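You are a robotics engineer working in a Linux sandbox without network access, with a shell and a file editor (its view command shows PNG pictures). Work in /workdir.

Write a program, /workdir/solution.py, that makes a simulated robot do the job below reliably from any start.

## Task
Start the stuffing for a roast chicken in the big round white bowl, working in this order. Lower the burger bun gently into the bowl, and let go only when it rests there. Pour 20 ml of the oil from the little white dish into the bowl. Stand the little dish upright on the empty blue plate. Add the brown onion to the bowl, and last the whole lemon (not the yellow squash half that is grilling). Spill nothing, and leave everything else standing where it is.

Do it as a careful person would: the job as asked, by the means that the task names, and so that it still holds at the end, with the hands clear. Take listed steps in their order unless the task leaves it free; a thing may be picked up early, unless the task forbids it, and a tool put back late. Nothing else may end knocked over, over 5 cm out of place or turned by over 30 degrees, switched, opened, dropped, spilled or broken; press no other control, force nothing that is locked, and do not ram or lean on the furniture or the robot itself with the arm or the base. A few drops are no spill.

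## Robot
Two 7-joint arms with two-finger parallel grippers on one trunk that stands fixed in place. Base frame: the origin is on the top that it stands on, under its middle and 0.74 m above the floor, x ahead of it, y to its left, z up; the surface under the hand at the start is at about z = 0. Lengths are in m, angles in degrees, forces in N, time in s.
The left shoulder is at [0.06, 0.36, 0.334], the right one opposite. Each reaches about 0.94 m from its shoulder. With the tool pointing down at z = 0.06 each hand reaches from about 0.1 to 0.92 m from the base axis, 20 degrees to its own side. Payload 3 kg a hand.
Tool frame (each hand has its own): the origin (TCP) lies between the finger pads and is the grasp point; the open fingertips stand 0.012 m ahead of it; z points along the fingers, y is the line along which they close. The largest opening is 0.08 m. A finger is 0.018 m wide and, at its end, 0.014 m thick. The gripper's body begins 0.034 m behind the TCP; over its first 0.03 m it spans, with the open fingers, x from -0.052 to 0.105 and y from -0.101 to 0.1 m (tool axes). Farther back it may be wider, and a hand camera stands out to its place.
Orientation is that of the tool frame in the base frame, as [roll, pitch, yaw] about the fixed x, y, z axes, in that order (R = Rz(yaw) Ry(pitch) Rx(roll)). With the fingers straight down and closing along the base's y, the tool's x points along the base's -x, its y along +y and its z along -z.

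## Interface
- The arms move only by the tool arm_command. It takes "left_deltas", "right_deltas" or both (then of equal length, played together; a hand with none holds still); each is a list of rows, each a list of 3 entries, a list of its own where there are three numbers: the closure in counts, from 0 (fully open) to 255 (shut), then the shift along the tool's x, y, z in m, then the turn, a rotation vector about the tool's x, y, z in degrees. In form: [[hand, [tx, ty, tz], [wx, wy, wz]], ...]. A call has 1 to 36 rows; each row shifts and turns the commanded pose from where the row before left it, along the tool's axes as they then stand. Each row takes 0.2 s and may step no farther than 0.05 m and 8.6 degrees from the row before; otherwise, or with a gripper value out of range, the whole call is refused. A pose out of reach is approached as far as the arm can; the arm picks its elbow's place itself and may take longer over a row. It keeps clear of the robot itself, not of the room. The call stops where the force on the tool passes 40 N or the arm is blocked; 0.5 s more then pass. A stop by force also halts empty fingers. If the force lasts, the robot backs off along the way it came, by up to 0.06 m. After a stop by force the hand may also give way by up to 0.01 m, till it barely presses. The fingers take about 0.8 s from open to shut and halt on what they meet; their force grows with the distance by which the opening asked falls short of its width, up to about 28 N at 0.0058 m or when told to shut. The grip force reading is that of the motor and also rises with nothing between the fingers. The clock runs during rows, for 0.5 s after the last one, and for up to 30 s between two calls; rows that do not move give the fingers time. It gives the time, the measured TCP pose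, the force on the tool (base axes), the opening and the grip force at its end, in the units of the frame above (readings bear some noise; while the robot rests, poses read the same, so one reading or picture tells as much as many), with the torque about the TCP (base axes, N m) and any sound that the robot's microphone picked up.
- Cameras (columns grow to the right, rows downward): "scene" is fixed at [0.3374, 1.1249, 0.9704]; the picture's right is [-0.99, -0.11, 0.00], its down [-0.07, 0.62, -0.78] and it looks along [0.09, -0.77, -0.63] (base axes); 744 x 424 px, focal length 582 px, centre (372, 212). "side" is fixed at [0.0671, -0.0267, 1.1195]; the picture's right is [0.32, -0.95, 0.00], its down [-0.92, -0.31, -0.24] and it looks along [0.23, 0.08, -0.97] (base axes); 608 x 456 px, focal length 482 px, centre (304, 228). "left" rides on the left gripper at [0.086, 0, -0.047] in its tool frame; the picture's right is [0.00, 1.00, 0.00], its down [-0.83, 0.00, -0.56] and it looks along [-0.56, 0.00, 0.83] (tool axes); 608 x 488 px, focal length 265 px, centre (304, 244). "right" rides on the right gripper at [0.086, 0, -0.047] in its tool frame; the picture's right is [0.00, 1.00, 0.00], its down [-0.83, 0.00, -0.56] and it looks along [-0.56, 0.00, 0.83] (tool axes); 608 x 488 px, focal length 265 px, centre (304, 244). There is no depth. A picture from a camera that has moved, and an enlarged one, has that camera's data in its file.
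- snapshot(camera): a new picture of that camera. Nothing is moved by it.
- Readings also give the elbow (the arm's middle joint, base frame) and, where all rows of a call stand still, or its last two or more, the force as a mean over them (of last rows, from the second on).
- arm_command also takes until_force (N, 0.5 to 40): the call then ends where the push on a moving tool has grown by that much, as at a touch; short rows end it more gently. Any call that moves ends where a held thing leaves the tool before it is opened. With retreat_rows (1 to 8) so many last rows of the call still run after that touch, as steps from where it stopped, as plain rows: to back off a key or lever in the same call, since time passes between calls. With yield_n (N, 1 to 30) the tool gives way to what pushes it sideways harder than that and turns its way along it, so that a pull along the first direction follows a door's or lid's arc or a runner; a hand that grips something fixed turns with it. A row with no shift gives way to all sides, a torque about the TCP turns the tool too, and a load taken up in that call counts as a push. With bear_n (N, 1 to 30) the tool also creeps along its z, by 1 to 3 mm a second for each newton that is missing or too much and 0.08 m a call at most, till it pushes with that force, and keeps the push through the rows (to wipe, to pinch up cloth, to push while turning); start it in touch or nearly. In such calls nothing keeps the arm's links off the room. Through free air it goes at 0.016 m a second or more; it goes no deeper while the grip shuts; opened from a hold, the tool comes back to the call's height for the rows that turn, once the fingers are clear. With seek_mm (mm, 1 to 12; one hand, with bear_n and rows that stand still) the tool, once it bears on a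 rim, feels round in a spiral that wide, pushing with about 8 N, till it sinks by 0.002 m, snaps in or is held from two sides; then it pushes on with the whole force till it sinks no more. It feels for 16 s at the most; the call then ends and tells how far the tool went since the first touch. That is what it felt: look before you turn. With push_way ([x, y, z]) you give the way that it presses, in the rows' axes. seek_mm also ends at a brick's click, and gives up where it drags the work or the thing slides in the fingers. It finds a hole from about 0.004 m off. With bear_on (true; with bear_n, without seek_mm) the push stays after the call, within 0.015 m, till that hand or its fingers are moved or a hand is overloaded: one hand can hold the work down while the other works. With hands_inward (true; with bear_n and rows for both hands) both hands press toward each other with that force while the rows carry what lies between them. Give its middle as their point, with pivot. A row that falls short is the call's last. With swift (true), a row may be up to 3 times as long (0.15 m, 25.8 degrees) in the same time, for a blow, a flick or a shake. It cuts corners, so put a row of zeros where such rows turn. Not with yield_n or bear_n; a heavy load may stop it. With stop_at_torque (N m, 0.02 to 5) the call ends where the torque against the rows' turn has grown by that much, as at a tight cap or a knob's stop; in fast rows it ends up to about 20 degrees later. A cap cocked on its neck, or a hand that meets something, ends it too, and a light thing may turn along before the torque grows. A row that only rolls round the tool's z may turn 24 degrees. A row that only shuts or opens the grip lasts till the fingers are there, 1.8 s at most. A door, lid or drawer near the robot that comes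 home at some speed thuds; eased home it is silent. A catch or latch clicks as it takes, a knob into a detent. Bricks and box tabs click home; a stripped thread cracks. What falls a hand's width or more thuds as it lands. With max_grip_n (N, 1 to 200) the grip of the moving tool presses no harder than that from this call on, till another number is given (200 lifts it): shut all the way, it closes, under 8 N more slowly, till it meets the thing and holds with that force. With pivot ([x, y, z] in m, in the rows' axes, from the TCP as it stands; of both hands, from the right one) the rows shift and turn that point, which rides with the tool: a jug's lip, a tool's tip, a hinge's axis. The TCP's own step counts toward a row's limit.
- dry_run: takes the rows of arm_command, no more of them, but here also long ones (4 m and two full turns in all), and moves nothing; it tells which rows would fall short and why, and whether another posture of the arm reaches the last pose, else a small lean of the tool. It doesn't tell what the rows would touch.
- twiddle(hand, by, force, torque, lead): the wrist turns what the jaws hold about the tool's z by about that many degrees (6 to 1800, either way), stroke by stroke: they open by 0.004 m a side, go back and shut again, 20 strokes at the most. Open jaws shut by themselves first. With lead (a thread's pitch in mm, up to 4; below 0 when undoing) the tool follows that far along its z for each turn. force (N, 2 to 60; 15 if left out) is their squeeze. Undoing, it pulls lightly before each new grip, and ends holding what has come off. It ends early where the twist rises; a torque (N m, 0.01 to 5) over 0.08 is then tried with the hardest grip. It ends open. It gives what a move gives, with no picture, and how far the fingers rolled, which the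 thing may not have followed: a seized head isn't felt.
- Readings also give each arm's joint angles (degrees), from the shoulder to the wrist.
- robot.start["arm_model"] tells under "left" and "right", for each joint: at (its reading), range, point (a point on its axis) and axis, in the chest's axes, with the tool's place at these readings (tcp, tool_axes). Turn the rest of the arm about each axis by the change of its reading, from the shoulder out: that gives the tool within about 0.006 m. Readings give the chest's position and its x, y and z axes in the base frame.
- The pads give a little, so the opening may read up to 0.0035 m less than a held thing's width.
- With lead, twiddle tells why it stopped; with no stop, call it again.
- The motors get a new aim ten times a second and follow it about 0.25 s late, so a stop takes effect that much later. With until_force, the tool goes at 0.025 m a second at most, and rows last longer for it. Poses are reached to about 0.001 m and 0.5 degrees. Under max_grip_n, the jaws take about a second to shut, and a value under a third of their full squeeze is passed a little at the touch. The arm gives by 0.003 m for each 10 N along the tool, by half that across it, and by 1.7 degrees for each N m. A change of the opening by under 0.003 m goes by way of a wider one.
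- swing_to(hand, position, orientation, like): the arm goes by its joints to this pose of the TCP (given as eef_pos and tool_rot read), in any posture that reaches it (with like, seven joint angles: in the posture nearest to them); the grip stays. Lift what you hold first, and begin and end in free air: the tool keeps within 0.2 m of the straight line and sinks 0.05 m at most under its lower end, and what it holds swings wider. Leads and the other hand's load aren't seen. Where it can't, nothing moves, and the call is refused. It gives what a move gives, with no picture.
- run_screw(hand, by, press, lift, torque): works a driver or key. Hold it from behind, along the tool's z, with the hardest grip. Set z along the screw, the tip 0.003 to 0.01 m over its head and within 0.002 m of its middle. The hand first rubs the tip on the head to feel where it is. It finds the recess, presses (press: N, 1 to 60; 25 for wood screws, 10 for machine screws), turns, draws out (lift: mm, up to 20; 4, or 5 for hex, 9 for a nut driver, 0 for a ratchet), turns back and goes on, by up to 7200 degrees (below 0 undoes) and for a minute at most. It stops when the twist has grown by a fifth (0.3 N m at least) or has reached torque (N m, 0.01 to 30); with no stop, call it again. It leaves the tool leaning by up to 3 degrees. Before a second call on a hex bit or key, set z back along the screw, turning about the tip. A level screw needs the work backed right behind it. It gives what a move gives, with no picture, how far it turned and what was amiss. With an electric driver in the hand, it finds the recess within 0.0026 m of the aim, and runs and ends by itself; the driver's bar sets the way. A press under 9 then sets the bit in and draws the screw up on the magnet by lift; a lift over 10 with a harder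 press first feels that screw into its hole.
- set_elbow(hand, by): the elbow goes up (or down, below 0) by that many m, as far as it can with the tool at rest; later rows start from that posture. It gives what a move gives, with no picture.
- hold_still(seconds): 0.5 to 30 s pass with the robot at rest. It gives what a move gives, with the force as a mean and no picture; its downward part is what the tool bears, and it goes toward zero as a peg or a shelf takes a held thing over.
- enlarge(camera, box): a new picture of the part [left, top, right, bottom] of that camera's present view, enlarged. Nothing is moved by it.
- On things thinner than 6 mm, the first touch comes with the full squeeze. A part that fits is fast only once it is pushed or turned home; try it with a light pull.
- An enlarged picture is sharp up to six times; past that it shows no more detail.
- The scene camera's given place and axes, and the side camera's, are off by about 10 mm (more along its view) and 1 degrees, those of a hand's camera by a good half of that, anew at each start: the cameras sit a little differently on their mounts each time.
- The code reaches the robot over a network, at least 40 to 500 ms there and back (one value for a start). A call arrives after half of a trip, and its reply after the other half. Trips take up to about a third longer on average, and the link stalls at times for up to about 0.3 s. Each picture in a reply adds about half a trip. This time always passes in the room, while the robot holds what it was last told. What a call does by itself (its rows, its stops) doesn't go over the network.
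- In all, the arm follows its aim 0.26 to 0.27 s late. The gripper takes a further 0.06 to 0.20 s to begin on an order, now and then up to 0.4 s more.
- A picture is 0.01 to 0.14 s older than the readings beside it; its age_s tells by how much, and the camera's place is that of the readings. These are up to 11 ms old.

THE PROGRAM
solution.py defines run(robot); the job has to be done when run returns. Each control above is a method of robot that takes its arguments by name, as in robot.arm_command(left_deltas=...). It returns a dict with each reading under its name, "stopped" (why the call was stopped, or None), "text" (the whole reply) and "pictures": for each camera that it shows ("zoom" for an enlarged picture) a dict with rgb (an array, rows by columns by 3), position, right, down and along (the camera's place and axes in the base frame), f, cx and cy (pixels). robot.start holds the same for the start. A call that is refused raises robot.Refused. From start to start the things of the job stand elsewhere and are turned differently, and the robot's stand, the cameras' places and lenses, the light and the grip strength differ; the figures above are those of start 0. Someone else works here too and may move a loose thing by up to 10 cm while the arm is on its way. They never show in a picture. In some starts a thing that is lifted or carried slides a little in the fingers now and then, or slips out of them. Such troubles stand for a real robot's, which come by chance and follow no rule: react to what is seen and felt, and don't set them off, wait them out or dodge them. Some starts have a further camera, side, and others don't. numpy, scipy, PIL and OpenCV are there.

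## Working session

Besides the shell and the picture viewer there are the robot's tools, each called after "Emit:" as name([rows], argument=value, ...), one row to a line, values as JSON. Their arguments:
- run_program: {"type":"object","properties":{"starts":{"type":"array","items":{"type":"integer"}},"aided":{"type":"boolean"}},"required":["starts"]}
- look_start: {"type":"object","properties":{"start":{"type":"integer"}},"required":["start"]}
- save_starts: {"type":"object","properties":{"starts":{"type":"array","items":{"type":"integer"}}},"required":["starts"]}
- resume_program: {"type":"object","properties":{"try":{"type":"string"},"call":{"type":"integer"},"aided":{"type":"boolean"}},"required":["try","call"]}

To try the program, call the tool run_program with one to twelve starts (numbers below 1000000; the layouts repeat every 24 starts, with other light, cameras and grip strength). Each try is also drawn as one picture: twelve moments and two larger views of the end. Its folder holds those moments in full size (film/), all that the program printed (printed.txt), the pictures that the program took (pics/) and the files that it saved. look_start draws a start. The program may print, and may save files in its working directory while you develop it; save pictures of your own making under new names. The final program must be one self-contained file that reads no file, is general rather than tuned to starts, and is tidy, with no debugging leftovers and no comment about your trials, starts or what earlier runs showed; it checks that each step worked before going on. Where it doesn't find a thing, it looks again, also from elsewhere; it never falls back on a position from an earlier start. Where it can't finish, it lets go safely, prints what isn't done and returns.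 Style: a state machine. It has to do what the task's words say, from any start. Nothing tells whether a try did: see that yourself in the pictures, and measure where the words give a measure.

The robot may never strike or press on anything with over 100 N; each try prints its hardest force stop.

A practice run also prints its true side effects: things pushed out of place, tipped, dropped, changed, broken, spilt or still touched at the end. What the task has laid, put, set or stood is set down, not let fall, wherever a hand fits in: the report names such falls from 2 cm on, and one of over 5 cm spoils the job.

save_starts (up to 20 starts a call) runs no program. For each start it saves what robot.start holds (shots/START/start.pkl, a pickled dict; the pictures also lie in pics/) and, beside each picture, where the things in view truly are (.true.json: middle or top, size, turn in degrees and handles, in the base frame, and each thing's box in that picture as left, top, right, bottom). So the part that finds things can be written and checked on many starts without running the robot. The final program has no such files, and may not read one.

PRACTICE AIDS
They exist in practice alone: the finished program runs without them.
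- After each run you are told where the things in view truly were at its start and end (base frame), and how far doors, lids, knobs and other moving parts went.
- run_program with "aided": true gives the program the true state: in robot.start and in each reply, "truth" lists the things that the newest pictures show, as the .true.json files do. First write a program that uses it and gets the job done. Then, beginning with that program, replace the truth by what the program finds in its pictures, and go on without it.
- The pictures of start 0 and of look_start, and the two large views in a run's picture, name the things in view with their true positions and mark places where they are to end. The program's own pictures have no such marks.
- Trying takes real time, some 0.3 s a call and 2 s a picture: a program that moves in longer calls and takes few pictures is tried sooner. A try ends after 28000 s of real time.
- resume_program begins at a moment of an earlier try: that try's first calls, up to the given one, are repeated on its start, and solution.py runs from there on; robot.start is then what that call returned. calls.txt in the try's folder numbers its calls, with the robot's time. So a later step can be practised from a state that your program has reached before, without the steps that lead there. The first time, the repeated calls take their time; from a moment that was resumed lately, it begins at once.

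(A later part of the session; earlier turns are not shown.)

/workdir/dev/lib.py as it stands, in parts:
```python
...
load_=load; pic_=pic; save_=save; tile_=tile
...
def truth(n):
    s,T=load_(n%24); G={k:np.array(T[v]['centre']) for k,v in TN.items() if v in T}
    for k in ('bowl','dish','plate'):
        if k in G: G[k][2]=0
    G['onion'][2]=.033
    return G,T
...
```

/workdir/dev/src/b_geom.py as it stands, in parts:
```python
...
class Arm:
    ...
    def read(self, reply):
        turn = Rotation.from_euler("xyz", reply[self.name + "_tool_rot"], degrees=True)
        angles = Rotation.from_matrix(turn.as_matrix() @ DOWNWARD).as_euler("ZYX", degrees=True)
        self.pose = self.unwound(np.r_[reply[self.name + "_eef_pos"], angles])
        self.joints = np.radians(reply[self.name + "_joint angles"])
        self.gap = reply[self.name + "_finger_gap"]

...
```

View /workdir/start0/pics/000_scene.png

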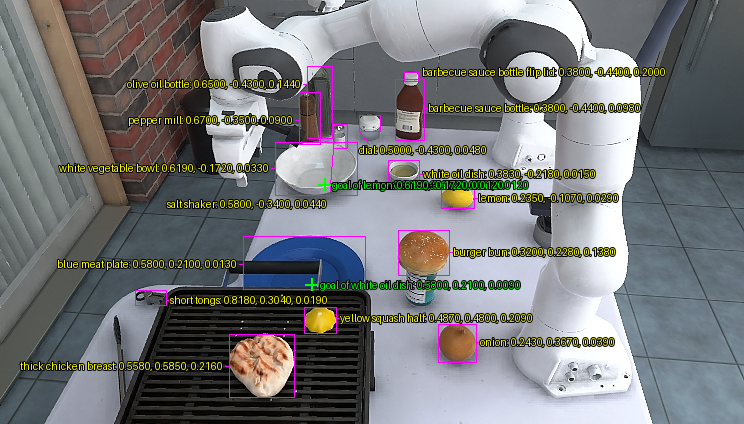

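View /workdir/start0/pics/000_side.png

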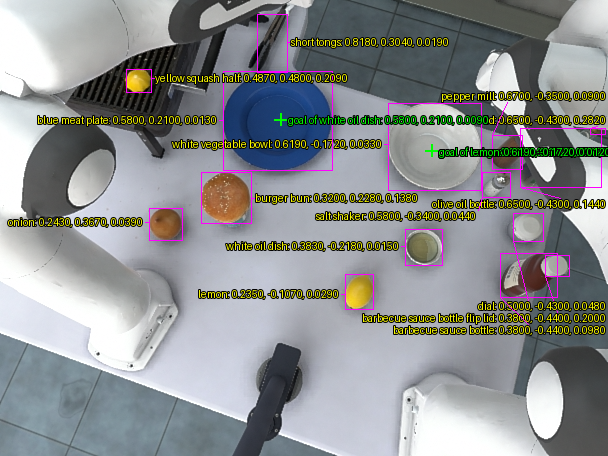

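```bash
cd /workdir && cat dev/common.py dev/base.py && python3 - <<'E'
exec(open('/workdir/dev/lib.py').read())
G,T=truth(0)
for k,v in T.items(): print(k,{a:b for a,b in v.items() if a not in('box','corners')})
for n in range(24):
    G,T=truth(n); print(n,' '.join(f"{k}({G[k][0]:.3f},{G[k][1]:.3f})" for k in G))
s,_=load_(0); print(s['arm_model']['left'])
E
nproc
```

```text
import pickle, json, glob, os, numpy as np
def load(n):
    s=pickle.load(open(f'/workdir/shots/{n}/start.pkl','rb'))
    T={}
    for f in glob.glob(f'/workdir/shots/{n}/pics/*.true.json'):
        for t in json.load(open(f))['things']:
            T.setdefault(t['name'],t)
    return s,T
import cv2
def pic(path):
    c=json.load(open(path[:-4]+'.json')); c={k:(np.array(v) if isinstance(v,list) else v) for k,v in c.items()}
    c['rgb']=cv2.imread(path)[:,:,::-1].copy(); return c
def rays(c,uv):
    uv=np.atleast_2d(uv).astype(float)
    d=c['along']+np.outer((uv[:,0]-c['cx'])/c['f'],c['right'])+np.outer((uv[:,1]-c['cy'])/c['f'],c['down'])
    return d/np.linalg.norm(d,axis=1)[:,None]
def proj(c,P):
    d=np.atleast_2d(P)-c['position']; z=d@c['along']
    return np.stack([c['cx']+c['f']*(d@c['right'])/z,c['cy']+c['f']*(d@c['down'])/z],1)
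def rectify(c,o,u,v,ur,vr,s=4000):
    U,V=np.meshgrid(np.arange(ur[0],ur[1],1/s),np.arange(vr[1],vr[0],-1/s))
    P=np.array(o)+U[...,None]*np.array(u)+V[...,None]*np.array(v)
    q=proj(c,P.reshape(-1,3)).reshape(U.shape+(2,)).astype(np.float32)
    im=cv2.remap(c['rgb'],q[...,0]-.5,q[...,1]-.5,cv2.INTER_CUBIC)
    for a in np.arange(np.ceil(ur[0]*100),ur[1]*100):
        x=int((a/100-ur[0])*s); cv2.line(im,(x,0),(x,im.shape[0]),(255,0,0) if a%5==0 else (120,120,255),1); cv2.putText(im,'%d'%a,(x+2,10),0,0.35,(255,0,0))
    for a in np.arange(np.ceil(vr[0]*100),vr[1]*100):
        y=int((vr[1]-a/100)*s); cv2.line(im,(0,y),(im.shape[1],y),(255,0,0) if a%5==0 else (120,120,255),1); cv2.putText(im,'%d'%a,(2,y-2),0,0.35,(255,0,0))
    return im
def save(n,im): cv2.imwrite(n,np.ascontiguousarray(im[:,:,::-1]))
def runpics(d,cam=None):
    fs=sorted(f for f in glob.glob(d+'/pics/*.png') if not os.path.basename(f).startswith('000_') and (cam is None or f.endswith(cam+'.png')))
    out=[]
    for f in fs:
        c=pic(f); c['file']=f; c['cam']=f[:-4].split('_')[-1]; out.append(c)
    return out
def tile(ims,cols,scale=1):
    ims=[cv2.resize(np.ascontiguousarray(i if i.ndim==3 else np.dstack([i]*3)).astype(np.uint8),None,fx=scale,fy=scale,interpolation=cv2.INTER_AREA if scale<1 else cv2.INTER_CUBIC) for i in ims]
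    h=max(i.shape[0] for i in ims); w=max(i.shape[1] for i in ims)
    out=np.zeros(((len(ims)+cols-1)//cols*h,cols*w,3),np.uint8)
    for k,i in enumerate(ims): out[k//cols*h:k//cols*h+i.shape[0],k%cols*w:k%cols*w+i.shape[1]]=i
    return out
import numpy as np, pickle
from scipy.spatial.transform import Rotation as Rot
def pose(r,h):
    return np.array(r[h+'_eef_pos']), Rot.from_euler('xyz',r[h+'_tool_rot'],degrees=True).as_matrix()
def rows_to(p,R,p1,R1,grip,step=0.045,ang=8.0):
    w=Rot.from_matrix(R.T@R1).as_rotvec()
    n=int(max(1,np.ceil(np.linalg.norm(p1-p)/step),np.ceil(np.degrees(np.linalg.norm(w))/ang)))
    out=[]
    for i in range(n):
        Ri=R@Rot.from_rotvec(w*i/n).as_matrix()
        out.append([grip,(Ri.T@(p1-p)/n).tolist(),np.degrees(w/n).tolist()])
    return out
def frame(z,x):
    z=np.array(z,float); z/=np.linalg.norm(z); x=np.array(x,float); x-=z*(x@z); x/=np.linalg.norm(x)
    return np.stack([x,np.cross(z,x),z],1)
def side(az,al,sg=1):
    a=np.radians(az); al=np.radians(al)
    z=np.array([np.cos(a)*np.cos(al),np.sin(a)*np.cos(al),-np.sin(al)])
    return frame(z,sg*np.array([-np.sin(a),np.cos(a),0]))
def hd(az): return np.array([np.cos(np.radians(az)),np.sin(np.radians(az)),0])
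Z=np.array([0,0,1.])
def cnt(g): return int(round(255*(1-g/0.08)))
class B:
    def __init__(s,robot):
        s.robot=robot; s.r=robot.start; s.g={h:(cnt(min(0.08,s.r[h+'_finger_gap'])) if s.r[h+'_gripper_force']<2 else 255) for h in ('left','right')}; s.cmd={h:pose(s.r,h) for h in s.g}; s.T={}; s.note(s.r)
    def note(s,r):
        for t in r.get('truth',[]): s.T[t['name']]=t
    def go(s,h,p1=None,R1=None,grip=None,step=0.045,ang=8.0,**kw):
        p,R=s.cmd[h]
        if R1 is None: R1=R
        if p1 is None: p1=p
        p1=np.array(p1,float)
        if grip is not None: s.g[h]=grip
        rows=rows_to(p,R,p1,R1,s.g[h],step,ang); s.cmd[h]=(p1,R1)
        for i in range(0,len(rows),36):
            s.r=s.robot.arm_command(**{h+'_deltas':rows[i:i+36]},**kw)
            if s.r['stopped']: print('STOP',s.r['stopped']); s.cmd[h]=pose(s.r,h); break
        q,Q=pose(s.r,h)
        extra={k:v for k,v in s.r.items() if not k.startswith(('left_','right_','chest','right j','left j')) and k not in('t','text','stopped','truth','pictures')}
        print(h,'t',s.r['t'],'at',q,'err',np.round(q-p1,4),round(np.degrees(Rot.from_matrix(Q.T@R1).magnitude()),2),'F',s.r[h+'_wrist_force'],'gap',s.r[h+'_finger_gap'],s.r[h+'_gripper_force'],'J',np.round(s.r[h+'_joint angles']).astype(int),extra or '')
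        return s.r
    def snap(s,c,*names):
        r=s.robot.snapshot(camera=c); s.note(r)
        for n in names: print('   ',[t for t in r['truth'] if t['name']==n])
        return r['pictures'][c]
    def weigh(s,h,sec=10):
        s.r=s.robot.hold_still(seconds=sec); print('   mean',s.r[h+'_mean force'],'tq',s.r[h+'_wrist_torque']); return s.r[h+'_mean force']
    def zoom(s,c,P,half):
        k=s.robot.start['pictures'][c]; d=np.array(P)-k['position']; z=d@k['along']; u=k['cx']+k['f']*(d@k['right'])/z; v=k['cy']+k['f']*(d@k['down'])/z; w=k['f']*half/z; H,W=k['rgb'].shape[:2]
        r=s.robot.enlarge(camera=c,box=[int(max(0,u-w)),int(max(0,v-w*.7)),int(min(W,u+w)),int(min(H,v+w*.7))]); s.note(r)
    def truth(s,name): return s.T[name]
    def at(s,name): return np.array(s.T[name]['centre'])
def rimgrip(phi,t,sg=1):
    u=hd(phi); z=-Z*np.cos(np.radians(t))-u*np.sin(np.radians(t))
    return frame(z,sg*np.cross(Z,u))
def turn(axis,deg): return Rot.from_rotvec(np.radians(deg)*np.array(axis)).as_matrix()
burger bun {'name': 'burger bun', 'centre': [0.32, 0.228, 0.138], 'top_z': 0.168}
white vegetable bowl {'name': 'white vegetable bowl', 'centre': [0.619, -0.172, 0.033], 'size': [0.22, 0.214, 0.066], 'yaw': 170.0, 'tilt': 0, 'foot_top_z': [0.0, 0.066]}
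white oil dish {'name': 'white oil dish', 'centre': [0.383, -0.218, 0.015], 'size': [0.085, 0.083, 0.03], 'yaw': -55.0, 'tilt': 0, 'foot_top_z': [0.0, 0.03]}
blue meat plate {'name': 'blue meat plate', 'centre': [0.58, 0.21, 0.013], 'size': [0.27, 0.266, 0.025], 'yaw': -90.0, 'tilt': 0, 'foot_top_z': [0.0, 0.025]}
onion {'name': 'onion', 'centre': [0.243, 0.367, 0.039], 'size': [0.073, 0.073, 0.077], 'yaw': 179.0, 'tilt': 0, 'foot_top_z': [0.0, 0.077]}
lemon {'name': 'lemon', 'centre': [0.235, -0.107, 0.029], 'top_z': 0.057}
lid {'name': 'lid', 'centre': [0.65, -0.43, 0.282], 'size': [0.033, 0.033, 0.02], 'yaw': -70.0, 'tilt': 0, 'foot_top_z': [0.272, 0.292]}
olive oil bottle {'name': 'olive oil bottle', 'centre': [0.65, -0.43, 0.144], 'size': [0.062, 0.062, 0.288], 'yaw': -70.0, 'tilt': 0, 'foot_top_z': [0.0, 0.288]}
pepper mill {'name': 'pepper mill', 'centre': [0.67, -0.35, 0.09], 'size': [0.056, 0.056, 0.18], 'yaw': -90.0, 'tilt': 0, 'foot_top_z': [0.0, 0.18]}
barbecue sauce bottle flip lid {'name': 'barbecue sauce bottle flip lid', 'centre': [0.38, -0.44, 0.2], 'handles': [[0.376, -0.462, 0.197]], 'moves': 'turns', 'axis': [-0.98, 0.17, 0.0], 'pivot': [0.383, -0.42, 0.197], 'now': -0.0, 'shut_open': [0.0, 150.0]}
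yellow squash half {'name': 'yellow squash half', 'centre': [0.487, 0.48, 0.209], 'size': [0.053, 0.053, 0.02], 'yaw': -90.0, 'tilt': 0, 'foot_top_z': [0.199, 0.219]}
salt shaker {'name': 'salt shaker', 'centre': [0.58, -0.34, 0.044], 'size': [0.042, 0.042, 0.088], 'yaw': -90.0, 'tilt': 0, 'foot_top_z': [0.0, 0.088]}
dial {'name': 'dial', 'centre': [0.5, -0.43, 0.048], 'moves': 'turns', 'axis': [0.0, 0.0, -1.0], 'pivot': [0.5, -0.43, 0.039], 'now': 0.0, 'shut_open': [0.0, 355.0]}
thick chicken breast {'name': 'thick chicken breast', 'centre': [0.558, 0.585, 0.216], 'top_z': 0.244}
short tongs {'name': 'short tongs', 'centre': [0.818, 0.304, 0.019], 'size': [0.245, 0.034, 0.037], 'yaw': 175.0, 'tilt': 0, 'foot_top_z': [0.0, 0.037], 'handles': [[0.83, 0.304, 0.016]]}
barbecue sauce bottle {'name': 'barbecue sauce bottle', 'centre': [0.38, -0.44, 0.098], 'size': [0.082, 0.052, 0.195], 'yaw': -10.0, 'tilt': 0, 'foot_top_z': [0.0, 0.195]}
0 bun(0.320,0.228) onion(0.243,0.367) lemon(0.235,-0.107) bowl(0.619,-0.172) dish(0.383,-0.218) plate(0.580,0.210)
1 bun(0.370,0.178) onion(0.329,0.430) lemon(0.255,0.077) bowl(0.572,-0.127) dish(0.254,-0.199) plate(0.630,0.160)
2 bun(0.320,0.128) onion(0.268,0.339) lemon(0.401,-0.211) bowl(0.626,-0.164) dish(0.222,-0.315) plate(0.580,0.110)
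3 bun(0.320,0.178) onion(0.257,0.411) lemon(0.197,-0.060) bowl(0.532,-0.129) dish(0.274,-0.183) plate(0.580,0.160)
4 bun(0.370,0.128) onion(0.270,0.253) lemon(0.426,-0.073) bowl(0.651,-0.263) dish(0.459,-0.219) plate(0.630,0.110)
5 bun(0.370,0.128) onion(0.282,0.340) lemon(0.356,-0.136) bowl(0.645,-0.255) dish(0.327,-0.384) plate(0.630,0.110)
6 bun(0.320,0.078) onion(0.209,0.236) lemon(0.275,-0.124) bowl(0.615,-0.233) dish(0.413,-0.255) plate(0.580,0.060)
7 bun(0.320,0.178) onion(0.230,0.369) lemon(0.417,-0.069) bowl(0.634,-0.153) dish(0.435,-0.361) plate(0.580,0.160)
8 bun(0.320,0.128) onion(0.261,0.407) lemon(0.337,-0.171) bowl(0.622,-0.178) dish(0.280,-0.414) plate(0.580,0.110)
9 bun(0.370,0.228) onion(0.316,0.357) lemon(0.258,0.105) bowl(0.667,-0.127) dish(0.453,-0.092) plate(0.630,0.210)
10 bun(0.370,0.228) onion(0.310,0.332) lemon(0.272,-0.099) bowl(0.549,-0.077) dish(0.247,-0.287) plate(0.630,0.210)
11 bun(0.370,0.128) onion(0.237,0.318) lemon(0.301,-0.168) bowl(0.640,-0.264) dish(0.440,-0.239) plate(0.630,0.110)
12 bun(0.320,0.128) onion(0.283,0.240) lemon(0.294,-0.201) bowl(0.564,-0.176) dish(0.328,-0.335) plate(0.580,0.110)
13 bun(0.320,0.128) onion(0.171,0.228) lemon(0.384,-0.221) bowl(0.635,-0.192) dish(0.207,-0.305) plate(0.580,0.110)
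14 bun(0.370,0.128) onion(0.277,0.339) lemon(0.419,-0.068) bowl(0.654,-0.231) dish(0.456,-0.256) plate(0.630,0.110)
15 bun(0.370,0.228) onion(0.338,0.420) lemon(0.348,0.143) bowl(0.651,-0.120) dish(0.285,-0.424) plate(0.630,0.210)
16 bun(0.320,0.178) onion(0.196,0.228) lemon(0.394,-0.210) bowl(0.583,-0.121) dish(0.366,-0.080) plate(0.580,0.160)
17 bun(0.370,0.028) onion(0.227,0.299) lemon(0.365,-0.278) bowl(0.606,-0.328) dish(0.340,-0.501) plate(0.630,0.010)
18 bun(0.370,0.128) onion(0.250,0.392) lemon(0.295,-0.250) bowl(0.540,-0.161) dish(0.345,-0.405) plate(0.630,0.110)
19 bun(0.370,0.028) onion(0.231,0.264) lemon(0.284,-0.256) bowl(0.665,-0.313) dish(0.436,-0.305) plate(0.630,0.010)
20 bun(0.320,0.078) onion(0.246,0.271) lemon(0.299,-0.125) bowl(0.518,-0.262) dish(0.261,-0.280) plate(0.580,0.060)
21 bun(0.320,0.178) onion(0.214,0.354) lemon(0.284,-0.210) bowl(0.580,-0.100) dish(0.437,-0.281) plate(0.580,0.160)
22 bun(0.370,0.028) onion(0.242,0.184) lemon(0.354,-0.277) bowl(0.598,-0.267) dish(0.237,-0.571) plate(0.630,0.010)
23 bun(0.370,0.228) onion(0.230,0.323) lemon(0.433,-0.011) bowl(0.694,-0.092) dish(0.387,-0.255) plate(0.630,0.210)
{'at': [6.52, 8.6, 4.57, 105.35, -0.74, 66.07, 11.34], 'range': [[-164.0, 164.0], [-99.0, 99.0], [-164.0, 164.0], [6.0, 174.0], [-164.0, 164.0], [-33.0, 179.0], [-209.0, 119.0]], 'point': [[0.06, 0.36, 0.0], [0.06, 0.36, 0.0], [0.107, 0.3546, 0.3125], [0.187, 0.3389, 0.3002], [0.5642, 0.2643, 0.2198], [0.5642, 0.2643, 0.2198], [0.6505, 0.247, 0.1128]], 'axis': [[0.0, 0.0, -1.0], [0.1135, 0.9935, 0.0], [-0.1486, 0.017, -0.9888], [0.1914, 0.9814, -0.0119], [-0.8962, 0.1797, 0.4056], [0.1966, 0.9805, 0.0], [0.0, 0.0, 1.0]], 'slides': [False, False, False, False, False, False, False], 'tcp': [0.6505, 0.247, 0.0128], 'tool_axes': [[-1.0, -0.0001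, 0.0], [-0.0001, 1.0, 0.0], [0.0, 0.0, -1.0]]}
2
```

```bash
cd /workdir && grep -h -m3 -i "reach" runs/0*/printed.txt | sort | uniq -c | sort -rn | head -8; ls runs; ls runs/012*; cat runs/012*/calls.txt | head -30 | cut -c1-220
```

```text
      1 every row is in reach
003_start0
004_start5
005_start10
006_start10
007_start10
008_start9
009_start9
010_start9
011_start12
011_start20
011_start6
011_start9
012_start15
012_start22
013_start25
013_start26
013_start28
013_start31
013_start32
013_start33
013_start36
013_start37
013_start40
013_start41
014_start49
014_start55
014_start57
014_start63
014_start65
runs/012_start15:
calls.txt
film
film.png
pics
printed.txt
solution.py

runs/012_start22:
calls.txt
film
film.png
pics
printed.txt
solution.py
1 2.6 s arm_command
2 2.7 s snapshot
3 2.8 s snapshot
4 5.7 s arm_command
5 5.8 s snapshot
6 6.0 s snapshot
7 8.2 s arm_command
8 8.3 s snapshot
9 8.5 s snapshot
10 11.2 s arm_command
11 11.2 s snapshot
12 11.4 s snapshot
1 2.7 s arm_command
2 2.8 s snapshot
3 3.0 s snapshot
4 5.0 s arm_command
5 5.1 s snapshot
6 5.2 s snapshot
7 7.5 s arm_command
8 7.5 s snapshot
9 7.7 s snapshot
10 10.3 s arm_command
11 10.4 s snapshot
12 10.5 s snapshot
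```

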